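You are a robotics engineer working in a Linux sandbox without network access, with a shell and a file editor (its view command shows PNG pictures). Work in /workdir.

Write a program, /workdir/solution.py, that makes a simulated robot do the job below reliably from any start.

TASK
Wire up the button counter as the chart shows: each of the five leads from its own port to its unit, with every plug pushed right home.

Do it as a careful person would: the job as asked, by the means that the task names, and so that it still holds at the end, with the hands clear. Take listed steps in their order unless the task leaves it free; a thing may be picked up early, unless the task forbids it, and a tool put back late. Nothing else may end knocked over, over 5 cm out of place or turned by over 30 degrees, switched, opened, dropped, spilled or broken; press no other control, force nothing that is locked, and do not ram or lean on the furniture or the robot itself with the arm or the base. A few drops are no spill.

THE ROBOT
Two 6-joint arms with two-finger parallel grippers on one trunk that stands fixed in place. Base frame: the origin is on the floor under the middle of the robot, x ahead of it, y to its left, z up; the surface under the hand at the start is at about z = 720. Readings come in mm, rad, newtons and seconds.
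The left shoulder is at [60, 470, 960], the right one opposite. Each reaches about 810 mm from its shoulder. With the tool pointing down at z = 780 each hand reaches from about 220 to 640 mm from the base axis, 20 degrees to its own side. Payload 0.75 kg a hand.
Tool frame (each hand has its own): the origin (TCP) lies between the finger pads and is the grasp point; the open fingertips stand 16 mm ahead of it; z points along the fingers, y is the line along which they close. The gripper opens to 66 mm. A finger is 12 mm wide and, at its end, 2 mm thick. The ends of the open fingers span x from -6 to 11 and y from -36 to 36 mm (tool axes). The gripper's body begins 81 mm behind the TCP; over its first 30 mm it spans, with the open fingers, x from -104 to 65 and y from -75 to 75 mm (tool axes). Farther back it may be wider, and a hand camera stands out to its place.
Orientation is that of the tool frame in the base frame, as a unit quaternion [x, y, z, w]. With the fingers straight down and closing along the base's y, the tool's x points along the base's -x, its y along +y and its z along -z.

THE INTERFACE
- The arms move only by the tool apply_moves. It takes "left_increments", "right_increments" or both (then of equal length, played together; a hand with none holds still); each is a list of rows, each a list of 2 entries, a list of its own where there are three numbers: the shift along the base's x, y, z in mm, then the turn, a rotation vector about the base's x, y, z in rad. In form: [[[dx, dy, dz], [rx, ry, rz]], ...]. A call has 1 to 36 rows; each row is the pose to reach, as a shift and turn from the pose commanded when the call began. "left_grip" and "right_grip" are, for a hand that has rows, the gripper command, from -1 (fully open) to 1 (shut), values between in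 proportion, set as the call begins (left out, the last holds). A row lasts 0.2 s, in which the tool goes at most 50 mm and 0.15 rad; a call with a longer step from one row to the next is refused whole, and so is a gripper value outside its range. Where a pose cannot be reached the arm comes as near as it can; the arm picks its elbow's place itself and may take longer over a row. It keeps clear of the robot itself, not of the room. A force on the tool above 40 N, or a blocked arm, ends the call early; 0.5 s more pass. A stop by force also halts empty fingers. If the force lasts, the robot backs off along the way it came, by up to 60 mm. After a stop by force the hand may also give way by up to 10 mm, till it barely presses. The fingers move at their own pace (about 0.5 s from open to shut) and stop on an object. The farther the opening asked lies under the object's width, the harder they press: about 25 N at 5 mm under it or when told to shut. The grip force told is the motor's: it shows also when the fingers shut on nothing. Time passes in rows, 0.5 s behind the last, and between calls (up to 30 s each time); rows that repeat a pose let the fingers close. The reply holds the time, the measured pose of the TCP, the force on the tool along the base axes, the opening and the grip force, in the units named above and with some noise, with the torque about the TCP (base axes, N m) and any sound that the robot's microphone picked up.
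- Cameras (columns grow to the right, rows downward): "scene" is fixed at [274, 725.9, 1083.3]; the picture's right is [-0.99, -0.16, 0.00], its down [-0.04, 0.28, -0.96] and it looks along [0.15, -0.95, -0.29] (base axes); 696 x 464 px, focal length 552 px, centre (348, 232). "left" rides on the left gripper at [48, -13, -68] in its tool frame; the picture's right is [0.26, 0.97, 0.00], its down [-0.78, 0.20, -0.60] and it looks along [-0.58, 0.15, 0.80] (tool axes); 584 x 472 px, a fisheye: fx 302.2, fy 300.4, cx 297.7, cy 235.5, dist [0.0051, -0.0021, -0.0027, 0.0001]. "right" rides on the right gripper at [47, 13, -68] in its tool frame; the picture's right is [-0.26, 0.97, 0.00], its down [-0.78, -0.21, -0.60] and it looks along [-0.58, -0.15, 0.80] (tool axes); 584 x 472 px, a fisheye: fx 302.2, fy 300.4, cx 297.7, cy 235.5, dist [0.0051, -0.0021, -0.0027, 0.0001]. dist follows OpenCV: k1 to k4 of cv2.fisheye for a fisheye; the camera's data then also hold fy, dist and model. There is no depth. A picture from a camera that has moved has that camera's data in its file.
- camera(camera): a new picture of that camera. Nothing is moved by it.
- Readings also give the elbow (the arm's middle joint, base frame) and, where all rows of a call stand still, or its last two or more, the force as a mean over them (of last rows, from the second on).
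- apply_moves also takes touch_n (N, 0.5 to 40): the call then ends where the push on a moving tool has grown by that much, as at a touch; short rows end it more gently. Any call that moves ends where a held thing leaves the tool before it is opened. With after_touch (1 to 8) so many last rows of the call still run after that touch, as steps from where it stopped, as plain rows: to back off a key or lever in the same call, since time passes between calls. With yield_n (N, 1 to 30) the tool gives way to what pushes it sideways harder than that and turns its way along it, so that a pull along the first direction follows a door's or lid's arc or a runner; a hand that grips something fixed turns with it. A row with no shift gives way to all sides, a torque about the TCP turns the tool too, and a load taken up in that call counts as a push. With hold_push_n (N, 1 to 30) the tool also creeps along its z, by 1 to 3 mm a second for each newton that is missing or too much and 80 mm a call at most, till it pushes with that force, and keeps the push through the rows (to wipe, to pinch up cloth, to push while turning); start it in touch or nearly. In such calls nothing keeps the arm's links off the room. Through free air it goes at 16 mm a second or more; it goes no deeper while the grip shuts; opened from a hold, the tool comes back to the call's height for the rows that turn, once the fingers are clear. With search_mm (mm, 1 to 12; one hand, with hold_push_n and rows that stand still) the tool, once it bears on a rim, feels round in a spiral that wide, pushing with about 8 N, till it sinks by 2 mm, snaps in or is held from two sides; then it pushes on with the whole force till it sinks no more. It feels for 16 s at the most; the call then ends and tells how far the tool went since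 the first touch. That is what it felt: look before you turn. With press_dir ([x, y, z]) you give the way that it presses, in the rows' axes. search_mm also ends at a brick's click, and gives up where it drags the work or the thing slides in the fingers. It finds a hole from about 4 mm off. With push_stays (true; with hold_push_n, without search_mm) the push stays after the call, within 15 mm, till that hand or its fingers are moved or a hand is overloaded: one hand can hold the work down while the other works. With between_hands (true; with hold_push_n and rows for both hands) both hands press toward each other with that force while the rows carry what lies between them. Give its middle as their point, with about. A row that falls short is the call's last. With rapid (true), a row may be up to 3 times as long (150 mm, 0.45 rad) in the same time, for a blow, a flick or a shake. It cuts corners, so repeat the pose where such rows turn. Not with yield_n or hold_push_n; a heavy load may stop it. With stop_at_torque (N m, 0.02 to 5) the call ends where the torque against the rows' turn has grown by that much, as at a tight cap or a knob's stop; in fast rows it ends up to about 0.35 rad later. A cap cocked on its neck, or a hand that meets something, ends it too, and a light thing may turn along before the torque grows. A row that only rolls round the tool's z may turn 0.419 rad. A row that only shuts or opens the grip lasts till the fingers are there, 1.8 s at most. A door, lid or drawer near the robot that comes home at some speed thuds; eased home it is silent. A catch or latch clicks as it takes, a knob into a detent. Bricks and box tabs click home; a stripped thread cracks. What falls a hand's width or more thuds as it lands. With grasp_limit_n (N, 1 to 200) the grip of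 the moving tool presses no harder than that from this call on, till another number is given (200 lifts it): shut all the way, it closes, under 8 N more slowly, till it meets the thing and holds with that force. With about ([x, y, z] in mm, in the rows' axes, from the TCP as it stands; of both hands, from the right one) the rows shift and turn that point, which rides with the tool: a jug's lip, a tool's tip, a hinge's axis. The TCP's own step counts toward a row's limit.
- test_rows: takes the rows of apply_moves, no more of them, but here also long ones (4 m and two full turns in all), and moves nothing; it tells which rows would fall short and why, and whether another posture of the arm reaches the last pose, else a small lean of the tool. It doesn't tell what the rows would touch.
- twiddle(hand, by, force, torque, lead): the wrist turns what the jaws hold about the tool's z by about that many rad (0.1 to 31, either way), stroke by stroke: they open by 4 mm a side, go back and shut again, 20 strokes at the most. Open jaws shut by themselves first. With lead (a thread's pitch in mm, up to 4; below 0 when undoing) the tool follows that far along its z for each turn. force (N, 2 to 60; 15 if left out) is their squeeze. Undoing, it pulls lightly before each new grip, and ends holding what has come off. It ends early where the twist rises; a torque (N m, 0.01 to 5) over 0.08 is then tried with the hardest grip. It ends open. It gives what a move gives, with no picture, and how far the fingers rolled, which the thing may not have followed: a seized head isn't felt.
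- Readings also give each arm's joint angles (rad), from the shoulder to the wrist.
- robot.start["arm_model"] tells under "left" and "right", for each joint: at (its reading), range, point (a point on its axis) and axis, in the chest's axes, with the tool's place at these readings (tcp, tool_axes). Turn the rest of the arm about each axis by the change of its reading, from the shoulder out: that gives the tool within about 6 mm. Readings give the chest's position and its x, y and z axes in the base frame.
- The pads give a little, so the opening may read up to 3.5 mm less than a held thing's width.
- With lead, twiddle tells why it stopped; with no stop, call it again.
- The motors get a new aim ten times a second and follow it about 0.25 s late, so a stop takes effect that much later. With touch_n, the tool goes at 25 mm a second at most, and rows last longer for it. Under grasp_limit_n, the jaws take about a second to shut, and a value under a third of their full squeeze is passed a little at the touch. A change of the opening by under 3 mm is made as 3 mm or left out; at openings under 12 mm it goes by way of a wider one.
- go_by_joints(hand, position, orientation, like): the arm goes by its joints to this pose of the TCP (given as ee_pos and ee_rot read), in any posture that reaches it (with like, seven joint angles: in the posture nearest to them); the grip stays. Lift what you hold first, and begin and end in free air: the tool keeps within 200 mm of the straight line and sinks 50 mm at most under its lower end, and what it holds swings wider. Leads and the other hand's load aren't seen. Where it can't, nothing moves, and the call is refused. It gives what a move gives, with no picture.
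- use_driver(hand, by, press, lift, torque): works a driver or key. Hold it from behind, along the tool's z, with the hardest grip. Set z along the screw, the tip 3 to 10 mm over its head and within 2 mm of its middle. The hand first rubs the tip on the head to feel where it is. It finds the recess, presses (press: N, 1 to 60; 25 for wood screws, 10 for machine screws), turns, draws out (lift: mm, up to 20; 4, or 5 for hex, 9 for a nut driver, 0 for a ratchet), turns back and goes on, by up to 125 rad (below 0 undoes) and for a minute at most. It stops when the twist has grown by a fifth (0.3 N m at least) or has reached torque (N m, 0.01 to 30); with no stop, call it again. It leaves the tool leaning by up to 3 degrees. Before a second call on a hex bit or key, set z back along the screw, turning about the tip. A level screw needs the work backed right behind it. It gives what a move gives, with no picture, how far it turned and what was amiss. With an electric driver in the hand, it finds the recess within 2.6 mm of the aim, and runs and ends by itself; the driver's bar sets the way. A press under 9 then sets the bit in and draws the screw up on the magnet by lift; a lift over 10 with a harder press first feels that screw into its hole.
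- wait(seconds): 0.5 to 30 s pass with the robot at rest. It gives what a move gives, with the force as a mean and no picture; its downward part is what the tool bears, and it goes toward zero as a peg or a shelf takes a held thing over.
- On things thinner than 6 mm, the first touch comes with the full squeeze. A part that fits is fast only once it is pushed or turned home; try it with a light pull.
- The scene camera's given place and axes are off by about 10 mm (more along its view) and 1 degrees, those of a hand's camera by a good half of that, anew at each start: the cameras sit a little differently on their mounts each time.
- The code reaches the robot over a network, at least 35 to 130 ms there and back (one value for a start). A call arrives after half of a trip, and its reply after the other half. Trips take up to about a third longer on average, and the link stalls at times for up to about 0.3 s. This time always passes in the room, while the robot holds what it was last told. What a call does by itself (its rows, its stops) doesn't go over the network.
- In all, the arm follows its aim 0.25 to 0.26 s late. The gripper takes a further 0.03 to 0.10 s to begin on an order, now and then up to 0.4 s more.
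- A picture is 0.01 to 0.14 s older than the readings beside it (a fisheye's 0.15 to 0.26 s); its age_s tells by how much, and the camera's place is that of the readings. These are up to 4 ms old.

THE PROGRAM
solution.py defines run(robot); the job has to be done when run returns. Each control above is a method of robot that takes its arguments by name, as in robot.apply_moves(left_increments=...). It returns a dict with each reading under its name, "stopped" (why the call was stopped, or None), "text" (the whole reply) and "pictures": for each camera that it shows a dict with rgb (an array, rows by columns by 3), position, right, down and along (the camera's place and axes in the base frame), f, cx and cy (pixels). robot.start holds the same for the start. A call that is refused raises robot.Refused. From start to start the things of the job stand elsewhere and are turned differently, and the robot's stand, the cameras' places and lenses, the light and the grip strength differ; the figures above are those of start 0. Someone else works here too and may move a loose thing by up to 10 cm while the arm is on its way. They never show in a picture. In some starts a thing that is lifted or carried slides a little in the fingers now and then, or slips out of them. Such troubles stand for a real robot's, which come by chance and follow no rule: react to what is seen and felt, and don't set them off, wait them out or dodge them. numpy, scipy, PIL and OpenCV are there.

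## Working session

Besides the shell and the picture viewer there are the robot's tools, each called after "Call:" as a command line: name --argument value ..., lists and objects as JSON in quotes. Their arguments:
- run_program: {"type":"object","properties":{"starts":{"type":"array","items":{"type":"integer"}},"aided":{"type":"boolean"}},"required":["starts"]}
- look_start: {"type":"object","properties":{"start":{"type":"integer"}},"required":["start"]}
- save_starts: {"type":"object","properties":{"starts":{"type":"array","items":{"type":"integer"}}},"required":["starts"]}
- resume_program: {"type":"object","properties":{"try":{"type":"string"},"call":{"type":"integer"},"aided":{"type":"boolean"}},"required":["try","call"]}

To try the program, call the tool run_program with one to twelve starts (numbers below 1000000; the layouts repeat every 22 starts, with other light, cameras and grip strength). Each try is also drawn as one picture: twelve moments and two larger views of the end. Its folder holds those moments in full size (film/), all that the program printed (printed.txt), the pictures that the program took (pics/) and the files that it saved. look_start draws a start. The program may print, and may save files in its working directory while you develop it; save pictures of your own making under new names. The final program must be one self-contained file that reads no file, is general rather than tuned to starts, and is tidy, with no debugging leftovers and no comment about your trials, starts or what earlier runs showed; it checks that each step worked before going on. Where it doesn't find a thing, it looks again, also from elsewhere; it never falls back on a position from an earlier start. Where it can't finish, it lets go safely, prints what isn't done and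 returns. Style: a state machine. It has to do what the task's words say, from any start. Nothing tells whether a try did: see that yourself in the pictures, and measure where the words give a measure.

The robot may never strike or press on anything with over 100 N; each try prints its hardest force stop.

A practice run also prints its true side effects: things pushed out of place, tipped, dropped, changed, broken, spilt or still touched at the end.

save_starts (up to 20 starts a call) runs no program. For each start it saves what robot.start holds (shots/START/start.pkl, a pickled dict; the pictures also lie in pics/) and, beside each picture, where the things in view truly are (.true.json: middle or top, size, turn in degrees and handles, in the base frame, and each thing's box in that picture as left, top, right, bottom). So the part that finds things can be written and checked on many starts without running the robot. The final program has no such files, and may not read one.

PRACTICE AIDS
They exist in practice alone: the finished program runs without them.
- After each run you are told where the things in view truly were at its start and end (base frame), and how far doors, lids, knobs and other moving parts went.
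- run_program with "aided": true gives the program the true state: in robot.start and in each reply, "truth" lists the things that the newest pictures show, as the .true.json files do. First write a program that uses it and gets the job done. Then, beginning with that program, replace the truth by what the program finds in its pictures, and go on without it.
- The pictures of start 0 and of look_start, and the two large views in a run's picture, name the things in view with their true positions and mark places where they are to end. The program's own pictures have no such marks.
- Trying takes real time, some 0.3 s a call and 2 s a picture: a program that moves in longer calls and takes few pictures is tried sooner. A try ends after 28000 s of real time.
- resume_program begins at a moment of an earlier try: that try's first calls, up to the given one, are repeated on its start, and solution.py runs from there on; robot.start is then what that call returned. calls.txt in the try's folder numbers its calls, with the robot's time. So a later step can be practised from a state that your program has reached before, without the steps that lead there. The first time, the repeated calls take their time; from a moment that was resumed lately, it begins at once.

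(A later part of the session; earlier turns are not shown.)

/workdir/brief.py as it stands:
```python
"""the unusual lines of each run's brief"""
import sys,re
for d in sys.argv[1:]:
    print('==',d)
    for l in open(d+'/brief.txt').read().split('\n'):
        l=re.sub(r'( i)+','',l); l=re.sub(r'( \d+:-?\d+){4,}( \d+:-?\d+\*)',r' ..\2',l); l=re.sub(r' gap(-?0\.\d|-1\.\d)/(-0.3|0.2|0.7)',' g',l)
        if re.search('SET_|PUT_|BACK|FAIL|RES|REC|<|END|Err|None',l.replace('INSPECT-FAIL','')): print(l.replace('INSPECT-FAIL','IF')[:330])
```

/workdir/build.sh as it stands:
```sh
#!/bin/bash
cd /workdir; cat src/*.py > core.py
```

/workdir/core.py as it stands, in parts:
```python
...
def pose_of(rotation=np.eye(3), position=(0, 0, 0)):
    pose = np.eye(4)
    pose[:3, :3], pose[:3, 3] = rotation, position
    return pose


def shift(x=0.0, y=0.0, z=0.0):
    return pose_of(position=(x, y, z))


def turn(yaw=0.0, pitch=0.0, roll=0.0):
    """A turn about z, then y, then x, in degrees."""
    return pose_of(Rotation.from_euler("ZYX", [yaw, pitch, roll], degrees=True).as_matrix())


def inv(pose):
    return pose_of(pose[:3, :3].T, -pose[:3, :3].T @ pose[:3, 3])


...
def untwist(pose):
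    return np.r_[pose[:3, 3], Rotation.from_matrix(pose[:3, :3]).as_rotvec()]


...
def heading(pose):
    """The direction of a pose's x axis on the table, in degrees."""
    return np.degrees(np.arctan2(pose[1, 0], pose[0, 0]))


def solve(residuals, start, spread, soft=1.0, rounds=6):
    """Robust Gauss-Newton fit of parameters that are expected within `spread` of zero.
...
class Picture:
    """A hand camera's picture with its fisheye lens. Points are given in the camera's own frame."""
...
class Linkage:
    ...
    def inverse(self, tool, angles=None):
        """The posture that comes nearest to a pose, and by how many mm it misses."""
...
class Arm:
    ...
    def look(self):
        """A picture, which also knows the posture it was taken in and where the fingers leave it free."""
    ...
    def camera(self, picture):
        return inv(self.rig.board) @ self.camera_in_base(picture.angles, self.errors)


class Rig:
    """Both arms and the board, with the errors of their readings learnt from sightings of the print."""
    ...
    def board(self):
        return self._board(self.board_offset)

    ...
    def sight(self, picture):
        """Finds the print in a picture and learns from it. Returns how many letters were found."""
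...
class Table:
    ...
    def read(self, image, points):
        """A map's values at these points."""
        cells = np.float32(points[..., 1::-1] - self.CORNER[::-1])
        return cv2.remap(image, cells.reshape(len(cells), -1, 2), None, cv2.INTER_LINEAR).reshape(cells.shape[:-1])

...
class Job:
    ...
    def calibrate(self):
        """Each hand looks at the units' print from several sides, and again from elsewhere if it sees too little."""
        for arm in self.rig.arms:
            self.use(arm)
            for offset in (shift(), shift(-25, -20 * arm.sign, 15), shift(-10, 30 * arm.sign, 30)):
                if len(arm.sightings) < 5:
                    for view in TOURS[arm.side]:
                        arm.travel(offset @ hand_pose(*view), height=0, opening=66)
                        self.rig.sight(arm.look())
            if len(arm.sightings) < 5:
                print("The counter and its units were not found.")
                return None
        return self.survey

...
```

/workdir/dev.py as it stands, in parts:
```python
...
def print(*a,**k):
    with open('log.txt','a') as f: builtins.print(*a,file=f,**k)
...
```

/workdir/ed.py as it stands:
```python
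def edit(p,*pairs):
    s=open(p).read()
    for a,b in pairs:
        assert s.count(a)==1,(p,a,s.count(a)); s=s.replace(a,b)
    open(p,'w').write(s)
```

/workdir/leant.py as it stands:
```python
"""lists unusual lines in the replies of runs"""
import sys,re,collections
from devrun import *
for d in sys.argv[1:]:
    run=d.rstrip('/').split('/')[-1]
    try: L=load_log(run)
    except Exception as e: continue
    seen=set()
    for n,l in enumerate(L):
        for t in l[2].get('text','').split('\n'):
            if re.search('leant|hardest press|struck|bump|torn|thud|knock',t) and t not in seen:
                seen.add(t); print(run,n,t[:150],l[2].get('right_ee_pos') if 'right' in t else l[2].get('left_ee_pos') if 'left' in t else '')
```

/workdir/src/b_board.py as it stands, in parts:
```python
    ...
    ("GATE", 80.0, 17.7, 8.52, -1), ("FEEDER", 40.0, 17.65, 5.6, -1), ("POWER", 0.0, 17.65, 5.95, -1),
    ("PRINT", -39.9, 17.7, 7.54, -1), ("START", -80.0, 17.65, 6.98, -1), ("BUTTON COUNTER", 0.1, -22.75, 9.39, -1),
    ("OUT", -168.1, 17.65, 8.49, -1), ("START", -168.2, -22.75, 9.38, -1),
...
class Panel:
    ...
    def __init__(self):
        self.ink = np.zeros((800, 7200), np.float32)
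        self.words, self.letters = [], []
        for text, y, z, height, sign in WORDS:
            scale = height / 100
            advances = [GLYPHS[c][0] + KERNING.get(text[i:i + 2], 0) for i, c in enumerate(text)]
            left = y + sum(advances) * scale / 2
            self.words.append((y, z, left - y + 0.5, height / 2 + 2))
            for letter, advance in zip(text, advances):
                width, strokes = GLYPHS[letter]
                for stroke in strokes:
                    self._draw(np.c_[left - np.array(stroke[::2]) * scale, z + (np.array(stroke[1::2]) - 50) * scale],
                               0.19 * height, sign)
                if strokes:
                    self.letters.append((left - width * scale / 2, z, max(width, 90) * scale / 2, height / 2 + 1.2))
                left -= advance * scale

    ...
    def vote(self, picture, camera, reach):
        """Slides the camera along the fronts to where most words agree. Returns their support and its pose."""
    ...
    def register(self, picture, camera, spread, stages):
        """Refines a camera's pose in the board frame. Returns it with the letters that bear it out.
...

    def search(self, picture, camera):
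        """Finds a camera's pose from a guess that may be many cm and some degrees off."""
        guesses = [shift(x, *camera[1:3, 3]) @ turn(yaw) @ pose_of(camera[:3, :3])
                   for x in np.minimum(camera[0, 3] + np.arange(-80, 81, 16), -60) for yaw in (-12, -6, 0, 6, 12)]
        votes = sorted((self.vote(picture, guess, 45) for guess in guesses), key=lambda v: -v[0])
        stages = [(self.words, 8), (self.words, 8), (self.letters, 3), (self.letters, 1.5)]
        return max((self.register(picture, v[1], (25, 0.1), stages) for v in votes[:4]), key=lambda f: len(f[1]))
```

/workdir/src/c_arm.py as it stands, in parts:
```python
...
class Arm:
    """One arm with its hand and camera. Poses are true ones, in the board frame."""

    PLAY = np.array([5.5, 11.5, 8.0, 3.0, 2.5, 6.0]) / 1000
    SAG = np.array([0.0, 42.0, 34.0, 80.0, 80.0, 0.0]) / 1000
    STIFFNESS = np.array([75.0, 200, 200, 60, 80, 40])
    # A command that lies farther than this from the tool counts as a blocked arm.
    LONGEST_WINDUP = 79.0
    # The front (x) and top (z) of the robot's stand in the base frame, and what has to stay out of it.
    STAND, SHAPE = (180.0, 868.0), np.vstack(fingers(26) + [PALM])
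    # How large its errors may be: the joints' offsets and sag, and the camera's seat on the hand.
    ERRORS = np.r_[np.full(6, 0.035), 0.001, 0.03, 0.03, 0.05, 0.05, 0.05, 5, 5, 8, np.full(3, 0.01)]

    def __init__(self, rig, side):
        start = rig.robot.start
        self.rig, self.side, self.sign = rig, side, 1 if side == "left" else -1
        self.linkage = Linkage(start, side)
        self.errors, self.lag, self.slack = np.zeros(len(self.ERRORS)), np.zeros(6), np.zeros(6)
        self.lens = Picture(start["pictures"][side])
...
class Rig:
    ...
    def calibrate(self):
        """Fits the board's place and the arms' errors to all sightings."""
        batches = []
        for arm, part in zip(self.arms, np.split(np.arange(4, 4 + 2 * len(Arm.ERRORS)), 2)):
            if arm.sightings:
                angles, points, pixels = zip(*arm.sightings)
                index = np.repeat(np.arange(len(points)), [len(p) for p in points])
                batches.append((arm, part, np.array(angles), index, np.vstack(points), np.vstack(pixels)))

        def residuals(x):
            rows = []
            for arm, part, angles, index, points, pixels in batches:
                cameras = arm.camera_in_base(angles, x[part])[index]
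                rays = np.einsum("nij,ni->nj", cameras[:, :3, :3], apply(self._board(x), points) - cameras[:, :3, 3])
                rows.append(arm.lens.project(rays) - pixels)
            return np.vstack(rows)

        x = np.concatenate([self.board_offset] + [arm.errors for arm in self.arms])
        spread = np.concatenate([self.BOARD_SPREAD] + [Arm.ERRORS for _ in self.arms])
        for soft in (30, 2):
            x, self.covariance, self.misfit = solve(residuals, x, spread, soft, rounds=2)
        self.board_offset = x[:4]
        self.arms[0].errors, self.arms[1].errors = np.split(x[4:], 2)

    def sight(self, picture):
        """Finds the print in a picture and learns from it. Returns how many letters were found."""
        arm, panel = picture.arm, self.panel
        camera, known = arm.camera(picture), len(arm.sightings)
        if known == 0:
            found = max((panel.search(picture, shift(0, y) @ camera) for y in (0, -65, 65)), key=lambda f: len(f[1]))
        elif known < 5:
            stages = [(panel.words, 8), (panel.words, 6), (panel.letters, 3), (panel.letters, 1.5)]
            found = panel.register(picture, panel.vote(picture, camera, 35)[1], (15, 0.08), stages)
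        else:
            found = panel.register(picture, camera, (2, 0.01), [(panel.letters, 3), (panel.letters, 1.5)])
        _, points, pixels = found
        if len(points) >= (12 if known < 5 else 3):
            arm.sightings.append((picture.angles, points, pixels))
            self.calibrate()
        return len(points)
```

```bash
cd /workdir && cat > tcal.py <<'E'
import sys,glob,json,pickle,types,time
from core import *; from exp import show
np.set_printoptions(precision=1,suppress=True,linewidth=200)
def load(f):
    d=json.load(open(f[:-4]+'.json')); d['rgb']=cv2.imread(f)[...,::-1].copy(); return d
if __name__=='__main__':
  run=sys.argv[1]; st=pickle.load(open('shots/%s/start.pkl'%run.split('start')[1],'rb'))
  R=types.SimpleNamespace(start=st); rig=Rig(R)
  for f in [f for f in sorted(glob.glob(f'runs/{run}/pics/*.png')) if '/000_' not in f][:int(sys.argv[2])]:
    side=f.split('_')[-1][:-4]; a=rig.arms[side=='left']; d=load(f)
    R.camera=lambda camera: {'pictures':{camera:d}}
    a.angles=a.linkage.inverse(Picture(d).read_pose@inv(a.mount))[0]; p=a.look(); c0=a.camera(p); t=time.process_time(); n=rig.sight(p); c1=a.camera(p)
    print(f[-13:],n,'cam',c0[:3,3],'moved',c1[:3,3]-c0[:3,3],np.degrees(untwist(inv(c0)@c1)[3:]),'board',rig.board[:3,3],'%.1f'%heading(rig.board),'%.1fs'%(time.process_time()-t))
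  for a in rig.arms: print(np.degrees(a.errors[:12]),a.errors[12:15])
E
python tcal.py 029_start61 24
```

```text
004_right.png 50 cam [-191.6  -28.3   75.3] moved [19.4 -9.   0.6] [-1.   2.2 -0.7] board [505.4 -65.2 766.4] -1.6 3.7s
007_right.png 28 cam [-121.1 -125.7   78.1] moved [-0.7 -7.3 -1.1] [ 0.5 -1.4 -0.9] board [505.  -59.  766.4] -0.4 0.1s
009_right.png 44 cam [-171.8 -144.    85. ] moved [ 0.6  0.2 -0. ] [ 0. -0. -0.] board [504.5 -60.  766.3] -0.8 0.2s
012_right.png 29 cam [-121.6   22.5   80.9] moved [-0.6 -0.2 -0.5] [-0.1  0.   0. ] board [505.3 -59.9 765.4] -0.8 0.1s
014_right.png 36 cam [-151.4  -10.1   46.2] moved [ 0.   0.  -0.1] [-0. -0.  0.] board [505.4 -59.6 765.2] -0.8 0.2s
017_right.png 19 cam [-141.4 -241.4  100.3] moved [ 0.6 -0.3  0.4] [ 0.1 -0.  -0. ] board [505.9 -58.7 763.9] -0.8 0.2s
/021_left.png 13 cam [-189.   137.9   76.5] moved [-71.8 -48.3 -20.5] [  4.1 -14.7   5. ] board [500.5 -52.7 764. ] -0.0 3.6s
/024_left.png 2 cam [-138.   165.9   80.4] moved [0. 0. 0.] [0. 0. 0.] board [500.5 -52.7 764. ] -0.0 0.1s
/026_left.png 1 cam [-161.9  187.6   90.5] moved [0. 0. 0.] [0. 0. 0.] board [500.5 -52.7 764. ] -0.0 0.1s
/029_left.png 0 cam [-141.9  109.1   73.8] moved [0. 0. 0.] [0. 0. 0.] board [500.5 -52.7 764. ] -0.0 0.0s
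/031_left.png 1 cam [-154.    96.4   48.2] moved [0. 0. 0.] [0. 0. 0.] board [500.5 -52.7 764. ] -0.0 0.1s
/033_left.png 0 cam [-153.4  293.2   83.1] moved [0. 0. 0.] [0. 0. 0.] board [500.5 -52.7 764. ] -0.0 0.1s
/036_left.png 4 cam [-221.3  114.    92.8] moved [0. 0. 0.] [0. 0. 0.] board [500.5 -52.7 764. ] -0.0 0.1s
/038_left.png 3 cam [-164.   144.7   95.8] moved [0. 0. 0.] [0. 0. 0.] board [500.5 -52.7 764. ] -0.0 0.1s
/041_left.png 1 cam [-187.2  167.3  109.1] moved [0. 0. 0.] [0. 0. 0.] board [500.5 -52.7 764. ] -0.0 0.1s
/043_left.png 0 cam [-166.5   87.5   90.9] moved [0. 0. 0.] [0. 0. 0.] board [500.5 -52.7 764. ] -0.0 0.1s
/045_left.png 4 cam [-177.3   72.3   67.7] moved [0. 0. 0.] [0. 0. 0.] board [500.5 -52.7 764. ] -0.0 0.1s
/048_left.png 1 cam [-176.9  272.1  103. ] moved [0. 0. 0.] [0. 0. 0.] board [500.5 -52.7 764. ] -0.0 0.1s
/050_left.png 0 cam [-204.1  164.4  107.6] moved [0. 0. 0.] [0. 0. 0.] board [500.5 -52.7 764. ] -0.0 0.1s
/052_left.png 1 cam [-147.6  198.2  111.4] moved [0. 0. 0.] [0. 0. 0.] board [500.5 -52.7 764. ] -0.0 0.1s
/055_left.png 2 cam [-172.3  218.9  123.5] moved [0. 0. 0.] [0. 0. 0.] board [500.5 -52.7 764. ] -0.0 0.1s
/057_left.png 0 cam [-153.4  140.5  104.2] moved [0. 0. 0.] [0. 0. 0.] board [500.5 -52.7 764. ] -0.0 0.1s
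/059_left.png 0 cam [-163.1  123.9   77.5] moved [0. 0. 0.] [0. 0. 0.] board [500.5 -52.7 764. ] -0.0 0.1s
/062_left.png 0 cam [-161.5  325.7  120.6] moved [0. 0. 0.] [0. 0. 0.] board [500.5 -52.7 764. ] -0.0 0.1s
[ 0.7  0.8 -0.7 -2.9 -0.1  0.7  0.  -0.3 -0.7  1.  -1.1  0. ] [ 1.3 -2.4 -1.2]
[ 9.8  2.4 -0.5 -1.4 -3.5 -2.4  0.   0.8 -0.1 -0.1  0.1 -0. ] [-5.9 -2.2 -2.4]
```

```bash
cd /workdir && cat > mkcal.py <<'E'
"""collects the calibration tours of runs, with each picture's camera pose as finally calibrated"""
import sys,glob,pickle,types,os
from tcal import *; from devrun import load_log
out=pickle.load(open('tmp/cal.pkl','rb')) if os.path.exists('tmp/cal.pkl') else {}
for run in sys.argv[1:]:
    run=run.rstrip('/').split('/')[-1]
    if run in out: continue
    if os.path.exists(f'runs/{run}/log.pkl'):
        f=open(f'runs/{run}/log.pkl','rb'); st=pickle.load(f)[2]; P=[]
        while len(P)<12:
            l=pickle.load(f)
            if l[0]=='camera': P.append((l[1]['camera'],l[2]['pictures'][l[1]['camera']]))
    else:
        st=pickle.load(open('shots/%s/start.pkl'%run.split('start')[1],'rb'))
        P=[(f.split('_')[-1][:-4],load(f)) for f in sorted(glob.glob(f'runs/{run}/pics/*.png')) if '/000_' not in f][:12]
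    out[run]=({k:v for k,v in st.items() if k!='truth'},P)
pickle.dump(out,open('tmp/cal.pkl','wb')); print(len(out))
E
python mkcal.py runs/02[5-7]_* runs/029_start61
cat > tcal2.py <<'E'
import sys; from tcal import *
C=pickle.load(open('tmp/cal.pkl','rb'))
for run,(st,P) in C.items():
    if sys.argv[1:] and not any(a in run for a in sys.argv[1:]): continue
    R=types.SimpleNamespace(start=st); rig=Rig(R); s='%-12s'%run; t=time.process_time()
    for side,d in P:
        a=rig.arms[side=='left']; R.camera=lambda camera: {'pictures':{camera:d}}
        a.angles=a.linkage.inverse(Picture(d).read_pose@inv(a.mount))[0]; p=a.look(); c0=a.camera(p); k=len(a.sightings); n=rig.sight(p); c1=a.camera(p)
        s+=' %2d'%n
        if k==0 and a.sightings: s+=' (%3d %3d %3d %2d°)'%(*(c1[:3,3]-c0[:3,3]),np.degrees(np.linalg.norm(untwist(inv(c0)@c1)[3:])))
    print(s,'| %.0fs'%(time.process_time()-t),rig.board[:2,3].round(),flush=True)
E
python tcal2.py
```

```text
24
025_start0   42 (-34  32   2  2°) 27 43 28 35 19 10 31 (  1  -3  -2  3°) 31 12 16 12 | 12s [548. -97.]
025_start1   48 (-34  23  -1  5°)  2 51 35 41 23 33 (  1   9  -9  1°) 28 39 15 24 13 | 10s [ 543. -104.]
025_start10  45 ( 17 -12   8  3°) 24 44 29 34 19 24 ( 19  12  -1  3°) 29 31  9 18 11 | 9s [494. -47.]
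025_start2   44 (-21  27   0  1°) 29 36 25 35 20 38 (  4  13   0  7°) 28 40 14 22 13 | 10s [ 546. -100.]
025_start6   43 (-14  71  -3  2°) 25 43 28 39 19 29 (  9  -3   0  0°) 32 37 13 18 12 | 10s [ 544. -150.]
025_start7   32 (-17  25  -1  6°)  6 37 28 35 20 32 (  0   8  -1  1°) 32 38 17 17 14 | 10s [541. -97.]
026_start10  46 ( 16 -12   8  3°) 24 44 29 34 19 30 ( 18  11   0  3°) 29 33  9 18 11 | 10s [495. -48.]
026_start11  45 (-22  41   7  2°) 15 32 24 36 19 14 ( 11   0   1  2°) 30 41 15 21 14 | 11s [ 544. -100.]
026_start12  44 (-26  30   2  3°) 27 28 22 32 16 26 ( 17 -11  -2  3°) 34 39 16 19 15 | 10s [549. -92.]
026_start15  38 (-34  77   1  3°) 27 34 22 32 16 30 (  1   8   8  1°) 30 32 15 14 13 | 10s [ 557. -142.]
026_start16  39 (-29  34   6  1°) 27 31 24 34 19 42 (  0   3   1  3°) 31 43 17 23 14 | 10s [545. -98.]
026_start18  46 (-25  42   2  2°) 25 42 29 38 20 30 ( 13   7  -5  5°) 27 40 16 21 13 | 11s [546. -99.]
026_start19  33 ( 31  17   3  1°) 25 35 25 33 15 46 (  4   3  -8  4°) 32 40 15 27 17 | 11s [494. -97.]
026_start20  36 (-16 -29  -4  3°) 22 36 27 36 18 36 (-30  -4   2  1°) 35 43 20 21 15 | 12s [549. -49.]
026_start21  46 (-25  35   2  4°) 28 40 27 36 20 31 (  4  -5  -2  3°) 31 39 12 22 14 | 12s [ 542. -102.]
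027_start10  45 ( 16 -11   8  3°) 24 44 29 34 19 28 ( 18  12  -1  3°) 29 32  9 18 12 | 11s [493. -46.]
027_start18  46 (-25  41   1  2°) 26 40 28 38 20 30 ( 12   7  -1  5°) 27 41 16 21 13 | 11s [545. -99.]
027_start20  35 (-16 -29  -5  3°) 25 36 29 37 19 37 (-33  -5   4  1°) 35 43 19 21 16 | 12s [548. -51.]
027_start3   46 (-35  37   1  1°) 28 40 29 36 19 36 (-16   0   8  0°)  5 40 19 21 16 | 12s [549. -94.]
027_start4   47 (-27  25   0  3°) 25 43 29 37 21 29 (  4   4   1  1°) 30 39 15 20 15 | 12s [547. -99.]
027_start5   37 ( 27 -23   3  2°) 26 33 27 34 17 31 ( -5  -2  -3  3°) 32 40 14 21 15 | 10s [495. -48.]
027_start8   40 (-40  32   3  6°) 25 37 28 35 17 37 (-10  -4   0  2°) 33 43 18 21 14 | 10s [556. -96.]
027_start9   40 ( 17 -17   3  2°) 28 36 25 35 18 29 (  2 -17   8  3°) 33 33 12 14 11 | 10s [503. -51.]
029_start61  50 ( 19  -8   0  2°) 28 44 29 36 19 13 (-71 -48 -20 16°)  2  1  0  1  0 | 9s [500. -53.]
```

```bash
cd /workdir && python - <<'E'
from ed import edit
edit('src/b_board.py',
('''("START", -80.0, 17.65, 6.98, -1), ("BUTTON COUNTER", 0.1, -22.75, 9.39, -1),''','''("START", -80.0, 17.65, 6.98, -1), ("BUTTON COUNTER", 0.1, -22.75, 9.39, -1),'''),
('''            self.words.append((y, z, left - y + 0.5, height / 2 + 2))
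            for letter, advance in zip(text, advances):
''','''            first = 0
            for word in text.split():
                half = sum(advances[first:first + len(word)]) * scale / 2
                self.words.append((left - sum(advances[:first]) * scale - half, z, half + 0.5, height / 2 + 2))
                first += len(word) + 1
            for letter, advance in zip(text, advances):
'''))
s=open('src/b_board.py').read()
s=s[:s.index('    def search(self')]+'''    def search(self, picture, camera, reach, turned):
        """Finds a camera's pose from a guess that may be off by up to `reach` and be `turned` by so many degrees."""
        offsets = product(np.arange(-reach, reach + 1, 12), np.arange(-reach // 60 + 1, reach // 60 + 1) * 60,
                          np.arange(-turned, turned + 1, 6))
        guesses = [shift(*camera[:3, 3] + [x, y, 0]) @ turn(yaw) @ pose_of(camera[:3, :3]) for x, y, yaw in offsets]
        votes = sorted((self.vote(picture, guess, 45) for guess in guesses), key=lambda vote: -vote[0])
        stages = [(self.words, 8), (self.words, 8), (self.letters, 3), (self.letters, 1.5)]
        fits = [self.register(picture, pose, (20, 0.1), stages) for _, pose in votes[:3 + reach // 8]]
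        return max(fits, key=lambda fit: len(fit[1]))
'''
open('src/b_board.py','w').write(s)
edit('src/c_arm.py',
('''        camera, known = arm.camera(picture), len(arm.sightings)
        if known == 0:
            found = max((panel.search(picture, shift(0, y) @ camera) for y in (0, -65, 65)), key=lambda f: len(f[1]))
        elif known < 5:
            stages = [(panel.words, 8), (panel.words, 6), (panel.letters, 3), (panel.letters, 1.5)]
            found = panel.register(picture, panel.vote(picture, camera, 35)[1], (15, 0.08), stages)
        else:
            found = panel.register(picture, camera, (2, 0.01), [(panel.letters, 3), (panel.letters, 1.5)])
        _, points, pixels = found
        if len(points) >= (12 if known < 5 else 3):
''','''        camera, known = arm.camera(picture), len(arm.sightings)
        if known >= Arm.SIGHTINGS_NEEDED:
            found, least = panel.register(picture, camera, (2, 0.01), [(panel.letters, 3), (panel.letters, 1.5)]), 3
        elif known:
            found, least = panel.search(picture, camera, 12, 6 if known < 3 else 0), 11
        else:
            found, least = panel.search(picture, camera, 36 if self.board_offset.any() else 72, 6), 22
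        _, points, pixels = found
        if len(points) >= least:
'''),
('''    # How large its errors may be:''','''    SIGHTINGS_NEEDED = 5
    # How large its errors may be:'''),
("x, self.covariance, self.misfit = solve(","x, _, self.misfit = solve("))
E
./build.sh; python tcal2.py
```

```text
025_start0   42 (-34  32   2  2°) 28 43 28 35 19 21 31 (  1  -3  -2  3°) 31 12 16 12 | 9s [548. -97.]
025_start1   48 (-34  23  -1  5°) 30 51 35 41 23 33 (  0  10  -6  1°) 28 39 15 24 13 | 9s [ 543. -104.]
025_start10  45 ( 17 -12   8  3°) 24 44 29 34 19 24 ( 19  12  -1  3°) 29 31  9 18 11 | 8s [494. -47.]
025_start2   44 (-21  27   0  1°) 29 36 25 35 20 38 (  4  13   0  7°) 28 40 14 22 13 | 8s [ 546. -100.]
025_start6   43 (-14  71  -3  2°) 25 43 28 39 19 29 (  9  -3   0  0°) 32 37 13 18 12 | 8s [ 544. -150.]
025_start7   31 (-17  24  -1  6°) 27 37 28 35 20 32 (  0   8   0  1°) 32 38 17 17 14 | 8s [542. -97.]
026_start10  46 ( 16 -12   8  3°) 24 44 29 34 19 30 ( 18  11   0  3°) 29 33  9 18 11 | 8s [495. -48.]
026_start11  45 (-22  41   7  2°) 22 32 24 36 19 28 ( 11   0   2  2°) 30 41 15 21 14 | 8s [ 543. -100.]
026_start12  44 (-26  30   2  3°) 27 28 22 32 16 26 ( 17 -11  -2  3°) 34 39 16 19 15 | 8s [549. -92.]
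026_start15  38 (-34  77   1  3°) 28 34 22 32 16 30 (  1   8   8  1°) 30 33 15 14 13 | 8s [ 557. -142.]
026_start16  39 (-29  34   6  1°) 27 31 24 34 19 42 (  0   3   1  3°) 31 43 17 23 14 | 9s [545. -98.]
026_start18  46 (-25  42   2  2°) 25 42 29 38 20 30 ( 13   7  -5  5°) 27 40 16 21 13 | 8s [546. -99.]
026_start19  33 ( 31  17   3  1°) 25 35 25 33 15 46 (  4   3  -8  4°) 32 40 15 27 17 | 8s [494. -97.]
026_start20  36 (-16 -29  -4  3°) 29 36 27 36 18 36 (-30  -4   2  1°) 35 43 20 21 15 | 8s [550. -48.]
026_start21  46 (-25  35   2  4°) 28 40 27 36 20 31 (  4  -5  -2  3°) 31 39 12 22 14 | 8s [ 542. -102.]
027_start10  45 ( 16 -11   8  3°) 24 44 29 34 19 28 ( 18  12  -1  3°) 30 32  9 18 12 | 8s [493. -46.]
027_start18  46 (-25  41   1  2°) 26 40 28 38 20 30 ( 12   7  -2  5°) 27 41 16 21 13 | 9s [545. -99.]
027_start20  35 (-16 -29  -5  3°) 29 36 29 37 19 37 (-33  -5   4  1°) 35 43 19 21 16 | 8s [548. -51.]
027_start3   46 (-35  37   1  1°) 28 40 29 36 19 36 (-16   0   8  0°) 32 40 19 21 16 | 8s [548. -94.]
027_start4   47 (-27  25   0  3°) 25 43 29 37 21 30 (  4   4   1  1°) 30 39 15 20 15 | 8s [547. -99.]
027_start5   37 ( 27 -23   3  2°) 26 33 27 34 17 31 ( -5  -2  -3  3°) 32 40 14 22 15 | 8s [495. -48.]
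027_start8   40 (-40  32   3  6°) 25 37 28 35 17 37 (-10  -4   0  2°) 33 43 18 21 14 | 8s [556. -96.]
027_start9   40 ( 17 -17   3  2°) 28 36 26 35 18 29 (  2 -17   8  3°) 33 33 12 14 11 | 8s [503. -51.]
029_start61  50 ( 19  -8   0  2°) 28 44 29 36 19 27 ( 24  -4  -3  4°) 14 11 11  9  8 | 8s [497. -50.]
```

```bash
cd /workdir && sed -i 's/36 if self.board_offset.any() else 72/48 if self.board_offset.any() else 72/' src/c_arm.py && sed -i 's/len(arm.sightings) < 5:/len(arm.sightings) < Arm.SIGHTINGS_NEEDED:/' src/f_job.py && ./build.sh && python tcal2.py 61 start20 start11 && cp core.py cores/core_030.py && printf "import sys; sys.path.insert(0,'/workdir')\nfrom devsol import run\n" > solution.py; sed -i "s/^    for l in open(d+'\/brief.txt').read().split('\\\\n'):/&/" brief.py
```

```text
026_start11  45 (-22  41   7  2°) 22 32 24 36 19 28 ( 11   0   2  2°) 30 41 15 21 14 | 8s [ 543. -100.]
026_start20  36 (-16 -29  -4  3°) 29 36 27 36 18 36 (-30  -4   2  1°) 35 43 20 21 15 | 8s [550. -48.]
027_start20  35 (-16 -29  -5  3°) 29 36 29 37 19 37 (-33  -5   4  1°) 35 43 19 21 16 | 8s [548. -51.]
029_start61  50 ( 19  -8   0  2°) 28 44 29 36 19 27 ( 24  -4  -3  4°) 14 11 11  9  8 | 7s [497. -50.]
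```

Call:
run_program --starts '[61,110,112,114,117,120,122,128,130]' --aided true

```text
start 61: the program ran to its end; ended at 715 s after 481 calls; force stops 0; side effects: none; picture: runs/031_start61/film.png
truly, at the start (base frame, mm): blue lead middle [380.0, 24.0, 722.0]; blue plug middle [380.0, 210.0, 726.0], turned 0.0 degrees; blue plug middle [380.0, -162.0, 726.0], turned 180.0 degrees; red lead middle [305.0, -79.0, 722.0]; red plug middle [319.0, 195.0, 726.0], turned -3.0 degrees; red plug middle [291.0, -353.0, 726.0], turned 177.0 degrees; black lead middle [239.0, -76.0, 722.0]; black plug middle [223.0, 227.0, 726.0], turned 3.0 degrees; black plug middle [255.0, -379.0, 726.0], turned -177.0 degrees; green lead middle [369.0, -238.0, 722.0]; green plug middle [366.0, 6.0, 726.0], turned 1.0 degrees; green plug middle [372.0, -481.0, 726.0], turned -179.0 degrees; yellow lead middle [443.0, -84.0, 722.0]; yellow plug middle [462.0, 91.0, 726.0], turned -6.0 degrees; yellow plug middle [423.0, -259.0, 726.0], turned 174.0 degrees; new sieve middle [337.0, 440.0, 733.0], turned -90.0 degrees
truly, at the end (base frame, mm): blue lead middle [384.0, 94.0, 745.0]; blue plug middle [483.0, 145.0, 766.0], turned -90.0 degrees; blue plug middle [483.0, 30.0, 766.0], turned -90.0 degrees; red lead middle [372.0, 123.0, 740.0]; red plug middle [491.0, 295.0, 766.0], turned -90.0 degrees; red plug middle [491.0, -10.0, 766.0], turned -90.0 degrees; black lead middle [351.0, -236.0, 740.0]; black plug middle [481.0, -50.0, 766.0], turned -90.0 degrees; black plug middle [480.0, -425.0, 767.0], turned -90.0 degrees; green lead middle [363.0, -205.0, 740.0]; green plug middle [480.0, -90.0, 766.0], turned -90.0 degrees; green plug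 middle [480.0, -318.0, 766.0], turned -90.0 degrees; yellow lead middle [387.0, -172.0, 750.0]; yellow plug middle [483.0, -130.0, 766.0], turned -90.0 degrees; yellow plug middle [483.0, -218.0, 766.0], turned -90.0 degrees; new sieve middle [334.0, 443.0, 733.0], turned -90.0 degrees
All five leads are plugged in.

start 110: the program ran to its end; ended at 891 s after 557 calls; force stops 0; side effects: none; picture: runs/031_start110/film.png
truly, at the start (base frame, mm): blue lead middle [433.0, -66.0, 726.0]; blue plug middle [368.0, 107.0, 726.0], turned 52.0 degrees; blue plug middle [509.0, -228.0, 730.0], turned 171.0 degrees; red lead middle [358.0, -56.0, 723.0]; red plug middle [401.0, 214.0, 726.0], turned -2.0 degrees; red plug middle [318.0, -327.0, 728.0], turned 174.0 degrees; black lead middle [318.0, -223.0, 722.0]; black plug middle [293.0, 79.0, 726.0], turned 5.0 degrees; black plug middle [343.0, -526.0, 726.0], turned -175.0 degrees; green lead middle [442.0, -233.0, 723.0]; green plug middle [456.0, 8.0, 726.0], turned -16.0 degrees; green plug middle [449.0, -476.0, 726.0], turned -174.0 degrees; yellow lead middle [502.0, -287.0, 722.0]; yellow plug middle [513.0, -111.0, 726.0], turned -4.0 degrees; yellow plug middle [490.0, -462.0, 726.0], turned 176.0 degrees
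truly, at the end (base frame, mm): blue lead middle [487.0, 4.0, 755.0]; blue plug middle [533.0, 95.0, 766.0], turned -90.0 degrees; blue plug middle [533.0, -20.0, 766.0], turned 90.0 degrees; red lead middle [435.0, 81.0, 742.0]; red plug middle [541.0, 245.0, 766.0], turned -90.0 degrees; red plug middle [541.0, -60.0, 766.0], turned -89.0 degrees; black lead middle [469.0, -224.0, 757.0]; black plug middle [531.0, -100.0, 765.0], turned -89.0 degrees; black plug middle [530.0, -474.0, 766.0], turned -93.0 degrees; green lead middle [475.0, -188.0, 758.0]; green plug middle [530.0, -140.0, 766.0], turned -90.0 degrees; green plug middle [530.0, -368.0, 766.0], turned -91.0 degrees; yellow lead middle [438.0, -224.0, 746.0]; yellow plug middle [533.0, -180.0, 766.0], turned -90.0 degrees; yellow plug middle [533.0, -268.0, 766.0], turned -90.0 degrees; new sieve middle [387.0, 390.0, 733.0], turned -90.0 degrees
All five leads are plugged in.

start 112: the program ran to its end; ended at 878 s after 564 calls; force stops 0; side effects: none; picture: runs/031_start112/film.png
truly, at the start (base frame, mm): blue lead middle [474.0, 24.0, 723.0]; blue plug middle [481.0, 210.0, 726.0], turned 3.0 degrees; blue plug middle [447.0, -159.0, 729.0], turned 171.0 degrees; red lead middle [414.0, 7.0, 723.0]; red plug middle [386.0, 280.0, 726.0], turned 5.0 degrees; red plug middle [463.0, -261.0, 726.0], turned -162.0 degrees; black lead middle [323.0, -254.0, 722.0]; black plug middle [283.0, 47.0, 726.0], turned 8.0 degrees; black plug middle [364.0, -555.0, 726.0], turned -172.0 degrees; green lead middle [441.0, -126.0, 722.0]; green plug middle [445.0, 117.0, 726.0], turned -4.0 degrees; green plug middle [426.0, -368.0, 726.0], turned 175.0 degrees; yellow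 lead middle [514.0, -250.0, 722.0]; yellow plug middle [509.0, -74.0, 726.0], turned 1.0 degrees; yellow plug middle [518.0, -426.0, 726.0], turned -179.0 degrees; new sieve middle [387.0, 390.0, 733.0], turned -90.0 degrees
truly, at the end (base frame, mm): blue lead middle [435.0, 45.0, 745.0]; blue plug middle [533.0, 95.0, 766.0], turned -90.0 degrees; blue plug middle [533.0, -20.0, 766.0], turned -90.0 degrees; red lead middle [420.0, 85.0, 738.0]; red plug middle [541.0, 245.0, 766.0], turned -90.0 degrees; red plug middle [541.0, -60.0, 766.0], turned -90.0 degrees; black lead middle [404.0, -286.0, 738.0]; black plug middle [531.0, -100.0, 766.0], turned -90.0 degrees; black plug middle [530.0, -475.0, 766.0], turned -90.0 degrees; green lead middle [413.0, -252.0, 741.0]; green plug middle [530.0, -140.0, 766.0], turned -90.0 degrees; green plug middle [530.0, -368.0, 766.0], turned -90.0 degrees; yellow lead middle [447.0, -194.0, 749.0]; yellow plug middle [533.0, -180.0, 766.0], turned -90.0 degrees; yellow plug middle [533.0, -268.0, 766.0], turned -90.0 degrees; new sieve middle [387.0, 390.0, 733.0], turned -90.0 degrees
All five leads are plugged in.

start 114: the program ran to its end; ended at 840 s after 541 calls; force stops 0; side effects: none; picture: runs/031_start114/film.png
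truly, at the start (base frame, mm): blue lead middle [432.0, 71.0, 722.0]; blue plug middle [424.0, 256.0, 726.0], turned 0.0 degrees; blue plug middle [446.0, -115.0, 726.0], turned -176.0 degrees; red lead middle [391.0, -28.0, 722.0]; red plug middle [391.0, 244.0, 726.0], turned 5.0 degrees; red plug middle [425.0, -295.0, 726.0], turned -160.0 degrees; black lead middle [351.0, -190.0, 722.0]; black plug middle [289.0, 107.0, 726.0], turned 12.0 degrees; black plug middle [413.0, -488.0, 726.0], turned -168.0 degrees; green lead middle [439.0, -153.0, 726.0]; green plug middle [411.0, 85.0, 729.0], turned 20.0 degrees; green plug middle [447.0, -394.0, 726.0], turned -175.0 degrees; yellow lead middle [517.0, -250.0, 722.0]; yellow plug middle [517.0, -74.0, 726.0], turned 0.0 degrees; yellow plug middle [517.0, -426.0, 726.0], turned -180.0 degrees; new sieve middle [387.0, 390.0, 733.0], turned -90.0 degrees
truly, at the end (base frame, mm): blue lead middle [464.0, -8.0, 753.0]; blue plug middle [533.0, 95.0, 766.0], turned -90.0 degrees; blue plug middle [533.0, -20.0, 766.0], turned -89.0 degrees; red lead middle [436.0, 62.0, 742.0]; red plug middle [541.0, 245.0, 766.0], turned -90.0 degrees; red plug middle [541.0, -60.0, 766.0], turned -90.0 degrees; black lead middle [455.0, -249.0, 742.0]; black plug middle [531.0, -100.0, 766.0], turned -91.0 degrees; black plug middle [531.0, -475.0, 766.0], turned -90.0 degrees; green lead middle [446.0, -209.0, 738.0]; green plug middle [530.0, -139.0, 767.0], turned -92.0 degrees; green plug middle [530.0, -368.0, 766.0], turned -91.0 degrees; yellow lead middle [437.0, -219.0, 755.0]; yellow plug middle [533.0, -180.0, 766.0], turned -90.0 degrees; yellow plug middle [533.0, -268.0, 766.0], turned -90.0 degrees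; new sieve middle [387.0, 390.0, 733.0], turned -90.0 degrees
All five leads are plugged in.

start 117: the program ran to its end; ended at 999 s after 631 calls; force stops 0; side effects: none; picture: runs/031_start117/film.png
truly, at the start (base frame, mm): blue lead middle [447.0, 65.0, 722.0]; blue plug middle [451.0, 251.0, 726.0], turned -1.0 degrees; blue plug middle [443.0, -121.0, 726.0], turned 178.0 degrees; red lead middle [423.0, -22.0, 723.0]; red plug middle [416.0, 251.0, 726.0], turned 3.0 degrees; red plug middle [408.0, -295.0, 726.0], turned 177.0 degrees; black lead middle [427.0, -228.0, 722.0]; black plug middle [398.0, 73.0, 726.0], turned 5.0 degrees; black plug middle [444.0, -530.0, 726.0], turned -176.0 degrees; green lead middle [465.0, -183.0, 723.0]; green plug middle [507.0, 56.0, 726.0], turned -7.0 degrees; green plug middle [423.0, -422.0, 726.0], turned 166.0 degrees; yellow lead middle [501.0, -230.0, 723.0]; yellow plug middle [475.0, -56.0, 727.0], turned 14.0 degrees; yellow plug middle [516.0, -405.0, 726.0], turned -174.0 degrees; new sieve middle [387.0, 390.0, 733.0], turned -90.0 degrees
truly, at the end (base frame, mm): blue lead middle [435.0, 42.0, 744.0]; blue plug middle [533.0, 95.0, 766.0], turned -90.0 degrees; blue plug middle [533.0, -20.0, 766.0], turned -90.0 degrees; red lead middle [414.0, 90.0, 740.0]; red plug middle [541.0, 245.0, 766.0], turned -90.0 degrees; red plug middle [541.0, -60.0, 766.0], turned -90.0 degrees; black lead middle [409.0, -281.0, 738.0]; black plug middle [530.0, -100.0, 766.0], turned -92.0 degrees; black plug middle [530.0, -475.0, 767.0], turned -90.0 degrees; green lead middle [449.0, -235.0, 765.0]; green plug middle [530.0, -368.0, 766.0], turned -90.0 degrees; green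 plug middle [530.0, -141.0, 766.0], turned -88.0 degrees; yellow lead middle [450.0, -197.0, 740.0]; yellow plug middle [533.0, -180.0, 766.0], turned -90.0 degrees; yellow plug middle [533.0, -268.0, 766.0], turned -91.0 degrees; new sieve middle [387.0, 390.0, 733.0], turned -90.0 degrees
All five leads are plugged in.

start 120: the program ran to its end; ended at 740 s after 487 calls; force stops 0; side effects: none; picture: runs/031_start120/film.png
truly, at the start (base frame, mm): blue lead middle [395.0, 4.0, 722.0]; blue plug middle [412.0, 190.0, 726.0], turned -5.0 degrees; blue plug middle [377.0, -181.0, 726.0], turned 175.0 degrees; red lead middle [268.0, 30.0, 723.0]; red plug middle [235.0, 302.0, 726.0], turned 8.0 degrees; red plug middle [276.0, -242.0, 726.0], turned 171.0 degrees; black lead middle [299.0, -180.0, 724.0]; black plug middle [274.0, 120.0, 726.0], turned 9.0 degrees; black plug middle [341.0, -480.0, 726.0], turned -173.0 degrees; green lead middle [323.0, -82.0, 722.0]; green plug middle [357.0, 158.0, 726.0], turned -7.0 degrees; green plug middle [291.0, -323.0, 726.0], turned 179.0 degrees; yellow lead middle [407.0, -203.0, 722.0]; yellow plug middle [442.0, -31.0, 726.0], turned -12.0 degrees; yellow plug middle [371.0, -375.0, 726.0], turned 168.0 degrees
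truly, at the end (base frame, mm): blue lead middle [387.0, 75.0, 742.0]; blue plug middle [483.0, 145.0, 766.0], turned -90.0 degrees; blue plug middle [483.0, 30.0, 766.0], turned -90.0 degrees; red lead middle [367.0, 147.0, 741.0]; red plug middle [491.0, 295.0, 766.0], turned -90.0 degrees; red plug middle [491.0, -10.0, 766.0], turned -90.0 degrees; black lead middle [396.0, -191.0, 735.0]; black plug middle [480.0, -49.0, 766.0], turned -92.0 degrees; black plug middle [480.0, -425.0, 766.0], turned -90.0 degrees; green lead middle [367.0, -188.0, 742.0]; green plug middle [480.0, -90.0, 767.0], turned -90.0 degrees; green plug middle [480.0, -318.0, 766.0], turned -90.0 degrees; yellow lead middle [387.0, -172.0, 748.0]; yellow plug middle [483.0, -130.0, 766.0], turned -90.0 degrees; yellow plug middle [483.0, -218.0, 766.0], turned -90.0 degrees; new sieve middle [337.0, 440.0, 733.0], turned -90.0 degrees
All five leads are plugged in.

start 122: the program ran to its end; ended at 792 s after 529 calls; force stops 0; side effects: none; picture: runs/031_start122/film.png
truly, at the start (base frame, mm): blue lead middle [460.0, 49.0, 722.0]; blue plug middle [460.0, 235.0, 726.0], turned 0.0 degrees; blue plug middle [459.0, -137.0, 726.0], turned 179.0 degrees; red lead middle [369.0, -75.0, 723.0]; red plug middle [332.0, 188.0, 726.0], turned -11.0 degrees; red plug middle [404.0, -340.0, 726.0], turned 175.0 degrees; black lead middle [357.0, -106.0, 722.0]; black plug middle [384.0, 197.0, 726.0], turned -5.0 degrees; black plug middle [329.0, -408.0, 726.0], turned 175.0 degrees; green lead middle [465.0, -198.0, 722.0]; green plug middle [512.0, 41.0, 726.0], turned -11.0 degrees; green plug middle [418.0, -437.0, 726.0], turned 169.0 degrees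; yellow lead middle [503.0, -217.0, 722.0]; yellow plug middle [504.0, -41.0, 726.0], turned -2.0 degrees; yellow plug middle [503.0, -393.0, 726.0], turned -180.0 degrees; new sieve middle [387.0, 390.0, 733.0], turned -90.0 degrees
truly, at the end (base frame, mm): blue lead middle [435.0, 34.0, 744.0]; blue plug middle [533.0, 95.0, 766.0], turned -90.0 degrees; blue plug middle [533.0, -20.0, 766.0], turned -90.0 degrees; red lead middle [414.0, 98.0, 739.0]; red plug middle [541.0, 245.0, 766.0], turned -90.0 degrees; red plug middle [541.0, -60.0, 766.0], turned -90.0 degrees; black lead middle [405.0, -288.0, 736.0]; black plug middle [531.0, -100.0, 766.0], turned -90.0 degrees; black plug middle [530.0, -475.0, 766.0], turned -90.0 degrees; green lead middle [414.0, -251.0, 742.0]; green plug middle [530.0, -140.0, 767.0], turned -90.0 degrees; green plug middle [530.0, -368.0, 766.0], turned -90.0 degrees; yellow lead middle [438.0, -212.0, 755.0]; yellow plug middle [533.0, -180.0, 766.0], turned -90.0 degrees; yellow plug middle [533.0, -268.0, 766.0], turned -90.0 degrees; new sieve middle [387.0, 390.0, 733.0], turned -90.0 degrees
All five leads are plugged in.

start 128: the program ran to its end; ended at 787 s after 534 calls; force stops 0; side effects: none; picture: runs/031_start128/film.png
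truly, at the start (base frame, mm): blue lead middle [506.0, 5.0, 722.0]; blue plug middle [507.0, 191.0, 726.0], turned 0.0 degrees; blue plug middle [509.0, -181.0, 726.0], turned -180.0 degrees; red lead middle [330.0, -12.0, 722.0]; red plug middle [301.0, 261.0, 726.0], turned 6.0 degrees; red plug middle [356.0, -285.0, 726.0], turned -176.0 degrees; black lead middle [365.0, -214.0, 722.0]; black plug middle [362.0, 90.0, 726.0], turned 0.0 degrees; black plug middle [367.0, -518.0, 726.0], turned -180.0 degrees; green lead middle [467.0, -154.0, 722.0]; green plug middle [467.0, 88.0, 726.0], turned 9.0 degrees; green plug middle [433.0, -394.0, 726.0], turned 174.0 degrees; yellow lead middle [447.0, -113.0, 724.0]; yellow plug middle [408.0, 59.0, 726.0], turned 13.0 degrees; yellow plug middle [494.0, -282.0, 726.0], turned -162.0 degrees; new sieve middle [387.0, 390.0, 733.0], turned -90.0 degrees
truly, at the end (base frame, mm): blue lead middle [436.0, 38.0, 745.0]; blue plug middle [533.0, 95.0, 766.0], turned -90.0 degrees; blue plug middle [533.0, -20.0, 766.0], turned -90.0 degrees; red lead middle [414.0, 93.0, 740.0]; red plug middle [541.0, 245.0, 766.0], turned -90.0 degrees; red plug middle [541.0, -60.0, 766.0], turned -90.0 degrees; black lead middle [405.0, -283.0, 738.0]; black plug middle [531.0, -100.0, 766.0], turned -90.0 degrees; black plug middle [530.0, -475.0, 767.0], turned -90.0 degrees; green lead middle [413.0, -257.0, 742.0]; green plug middle [530.0, -140.0, 767.0], turned -90.0 degrees; green plug middle [530.0, -368.0, 766.0], turned -89.0 degrees; yellow lead middle [438.0, -222.0, 747.0]; yellow plug middle [533.0, -180.0, 766.0], turned -90.0 degrees; yellow plug middle [533.0, -268.0, 766.0], turned -90.0 degrees; new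 sieve middle [387.0, 390.0, 733.0], turned -90.0 degrees
All five leads are plugged in.

start 130: the program ran to its end; ended at 906 s after 586 calls; force stops 0; side effects: none; picture: runs/031_start130/film.png
truly, at the start (base frame, mm): blue lead middle [472.0, 73.0, 722.0]; blue plug middle [489.0, 258.0, 726.0], turned -4.0 degrees; blue plug middle [433.0, -108.0, 726.0], turned 159.0 degrees; red lead middle [414.0, -1.0, 722.0]; red plug middle [398.0, 272.0, 726.0], turned 4.0 degrees; red plug middle [405.0, -274.0, 726.0], turned 172.0 degrees; black lead middle [322.0, -154.0, 722.0]; black plug middle [305.0, 149.0, 726.0], turned 3.0 degrees; black plug middle [340.0, -457.0, 726.0], turned -177.0 degrees; green lead middle [469.0, -131.0, 722.0]; green plug middle [510.0, 109.0, 726.0], turned -10.0 degrees; green plug middle [422.0, -370.0, 726.0], turned 168.0 degrees; yellow lead middle [469.0, -118.0, 724.0]; yellow plug middle [454.0, 57.0, 726.0], turned 1.0 degrees; yellow plug middle [470.0, -294.0, 726.0], turned -177.0 degrees; new sieve middle [387.0, 440.0, 733.0], turned -90.0 degrees
truly, at the end (base frame, mm): blue lead middle [465.0, 45.0, 748.0]; blue plug middle [533.0, 145.0, 766.0], turned -90.0 degrees; blue plug middle [533.0, 30.0, 766.0], turned -90.0 degrees; red lead middle [440.0, 108.0, 741.0]; red plug middle [541.0, 295.0, 766.0], turned 90.0 degrees; red plug middle [541.0, -10.0, 766.0], turned -90.0 degrees; black lead middle [418.0, -211.0, 734.0]; black plug middle [531.0, -50.0, 766.0], turned -90.0 degrees; black plug middle [531.0, -425.0, 766.0], turned -90.0 degrees; green lead middle [457.0, -157.0, 739.0]; green plug middle [530.0, -90.0, 766.0], turned -91.0 degrees; green plug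 middle [530.0, -318.0, 766.0], turned -90.0 degrees; yellow lead middle [464.0, -208.0, 747.0]; yellow plug middle [533.0, -130.0, 766.0], turned -82.0 degrees; yellow plug middle [533.0, -218.0, 766.0], turned -90.0 degrees; new sieve middle [387.0, 440.0, 733.0], turned -90.0 degrees
All five leads are plugged in.
```

```bash
cd /workdir; cp cores/core_030.py cores/core_031.py; python brief.py runs/031_* | grep -v "move: w[0-9.]* SET_DOWN$" | cut -c1-230; python leant.py runs/031_*
```

```text
== runs/031_start110
 106 gre(-89,109,74) r(15,26)>PRINT: w15.8 h.91 4:1 7:1 8:2 BACK_OFF h.91 .. 16:9* 16:10 g
 344 blu(-205,-34,-124) r(15,26,-10,0,0.7)>GATE: w11.9 h.70 4:4 7:4 8:4 11:4 14:5 10:5 13:5 16:6 16:8 19:11 19:17 19:28 BACK_OFF h.61 SET_DOWN
 435 yel(-97,-219,-25) r(15,18)>start k: w11.9 h.89 .. 13:16* 13:17 gapNone/-0.3
 495 check g g gapNone/-0.3 w11.9 RESEAT 13:16 16:17 16:18 16:19 gapNone/-0.3
 515 check g g w15.8 RESEAT 16:10 19:11 19:11 g
 532 check g g g gap1.6/-0.3 w10.9 RESEAT 13:15 16:15 16:16 g
END calls 557 cpu 68 wall 1691 missing []
== runs/031_start112
 132 red(-86,-153,-72) r(15,26)>FEEDER: w11.9 <145 blocked> PUT_BACK
 348 gre(-101,146,73) r(15,34) move: w16.0 h.87 4:1 7:1 8:1 BACK_OFF h.96 4:1 7:1 8:1 BACK_OFF h.98 4:1 7:1 8:1 BACK_OFF h.98 .. 16:9* 16:10 g
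 490 check g g g w12.1 RESEAT 10:15 13:15 13:15 g
 509 check g w11.9 RESEAT 10:15 13:16 13:16 g
 524 check gap1.2/0.2 w16.0 RESEAT 16:10 19:10 19:10 g
 539 check g w12.1 RESEAT 10:12 13:12 13:12 g
END calls 564 cpu 63 wall 1162 missing []
== runs/031_start114
  35 yel(-29,24,90) r(15,11,-20,0,0.7)>START: w12.0 SET_DOWN
 261 blu(-101,-69,-58) r(15,26)>GATE: w11.7 PUT_BACK
 441 check g w12.0 RESEAT 8:12 11:12 11:12 g
 456 check gap1.2/0.2 w15.9 RESEAT 13:9 16:9 16:9 g
 471 check g w12.0 RESEAT 10:16 13:16 13:16 gapNone/-0.3
 486 check g w12.0 RESEAT 10:17 13:17 13:17 g
 501 check g g w12.0 RESEAT 8:11 11:11 11:11 g
 518 check g g gap1.8/-0.3 w12.0 RESEAT 10:12 13:12 13:12 g
END calls 541 cpu 56 wall 1095 missing []
== runs/031_start117
  66 gre(-39,156,83)? r(182,18,0,0,-0.3)s109 move: w2.2 SET_DOWN IF
 165 gre(-153,-288,-89) r(15,11)>label p: w18.2 h.80 4:1 7:2 8:2 11:2 BACK_OFF SET_DOWN
 207 gre(-185,-281,-79) r(15,11)>label p: w19.2 h.78 SET_DOWN
 396 gre(-208,-323,-108) r(15,11)>label p: w10.9 SET_DOWN
 413 gre(-225,-293,-123) r(15,11)>label p: w10.9 SET_DOWN
 460 gre(-63,-296,-74) r(15,11)>label p: w10.9 SET_DOWN
 477 gre(-204,-256,-135) r(15,11,-10,0,0.7)>label p: w10.9 SET_DOWN
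 595 check g g g g g g g g gap2.0/-0.3 w11.8 RESEAT 10:13 13:13 16:13 16:13 g
END calls 631 cpu 81 wall 1334 missing []
== runs/031_start120
 409 red(-173,-100,-118)? l(206,18,0,0,-0.3)s110 move: w1.8 SET_DOWN IF
END calls 487 cpu 63 wall 1068 missing []
== runs/031_start122
  73 yel(-30,59,73) r(20,18,-15,0,0.7)>START: w11.8 h.89 4:2 7:2 8:2 11:2 BACK_OFF h.83 .. 10:16* 10:16 g
 166 gre(-35,141,76) l(15,4,-20,0,0.7) move: w0.0 GRASP-FAIL
 177 gre(-30,141,80) l(20,4,-20,0,0.7) move: w0.0 GRASP-FAIL
END calls 529 cpu 54 wall 1024 missing []
== runs/031_start128
 174 gre(-114,-294,-96) r(15,11)>label p: w16.0 h.89 4:0 7:1 8:1 BACK_OFF h.89 4:0 7:1 8:1 BACK_OFF h.85 4:1 7:1 8:1 BACK_OFF h.91 .. 13:9* 13:9 g IF
END calls 534 cpu 55 wall 1027 missing []
== runs/031_start130
  97 gre(-37,159,78) l(15,4,-15,0,0.7) move: w0.0 GRASP-FAIL
 349 yel(-113,106,86)? r(194,4,0,0,-0.3)s109 move: w1.7 SET_DOWN PUT_BACK
 460 check g w11.8 RESEAT 10:12 13:12 13:12 g
 475 check g w16.0 RESEAT 13:9 16:10 16:10 g
 490 check g w11.8 RESEAT 10:15 13:15 13:15 g
 505 check g g g w11.8 RESEAT 10:10 13:10 13:10 g
 524 check g w11.8 RESEAT 10:31 13:31 13:31 g
 539 check g w12.0 RESEAT 10:15 13:15 13:15 g
 554 check g w11.8 RESEAT 13:16 16:16 16:16 g
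 570 check g w11.8 RESEAT 10:30 13:30 13:30 g
END calls 586 cpu 64 wall 1220 missing []
== runs/031_start61
END calls 481 cpu 56 wall 910 missing []
```

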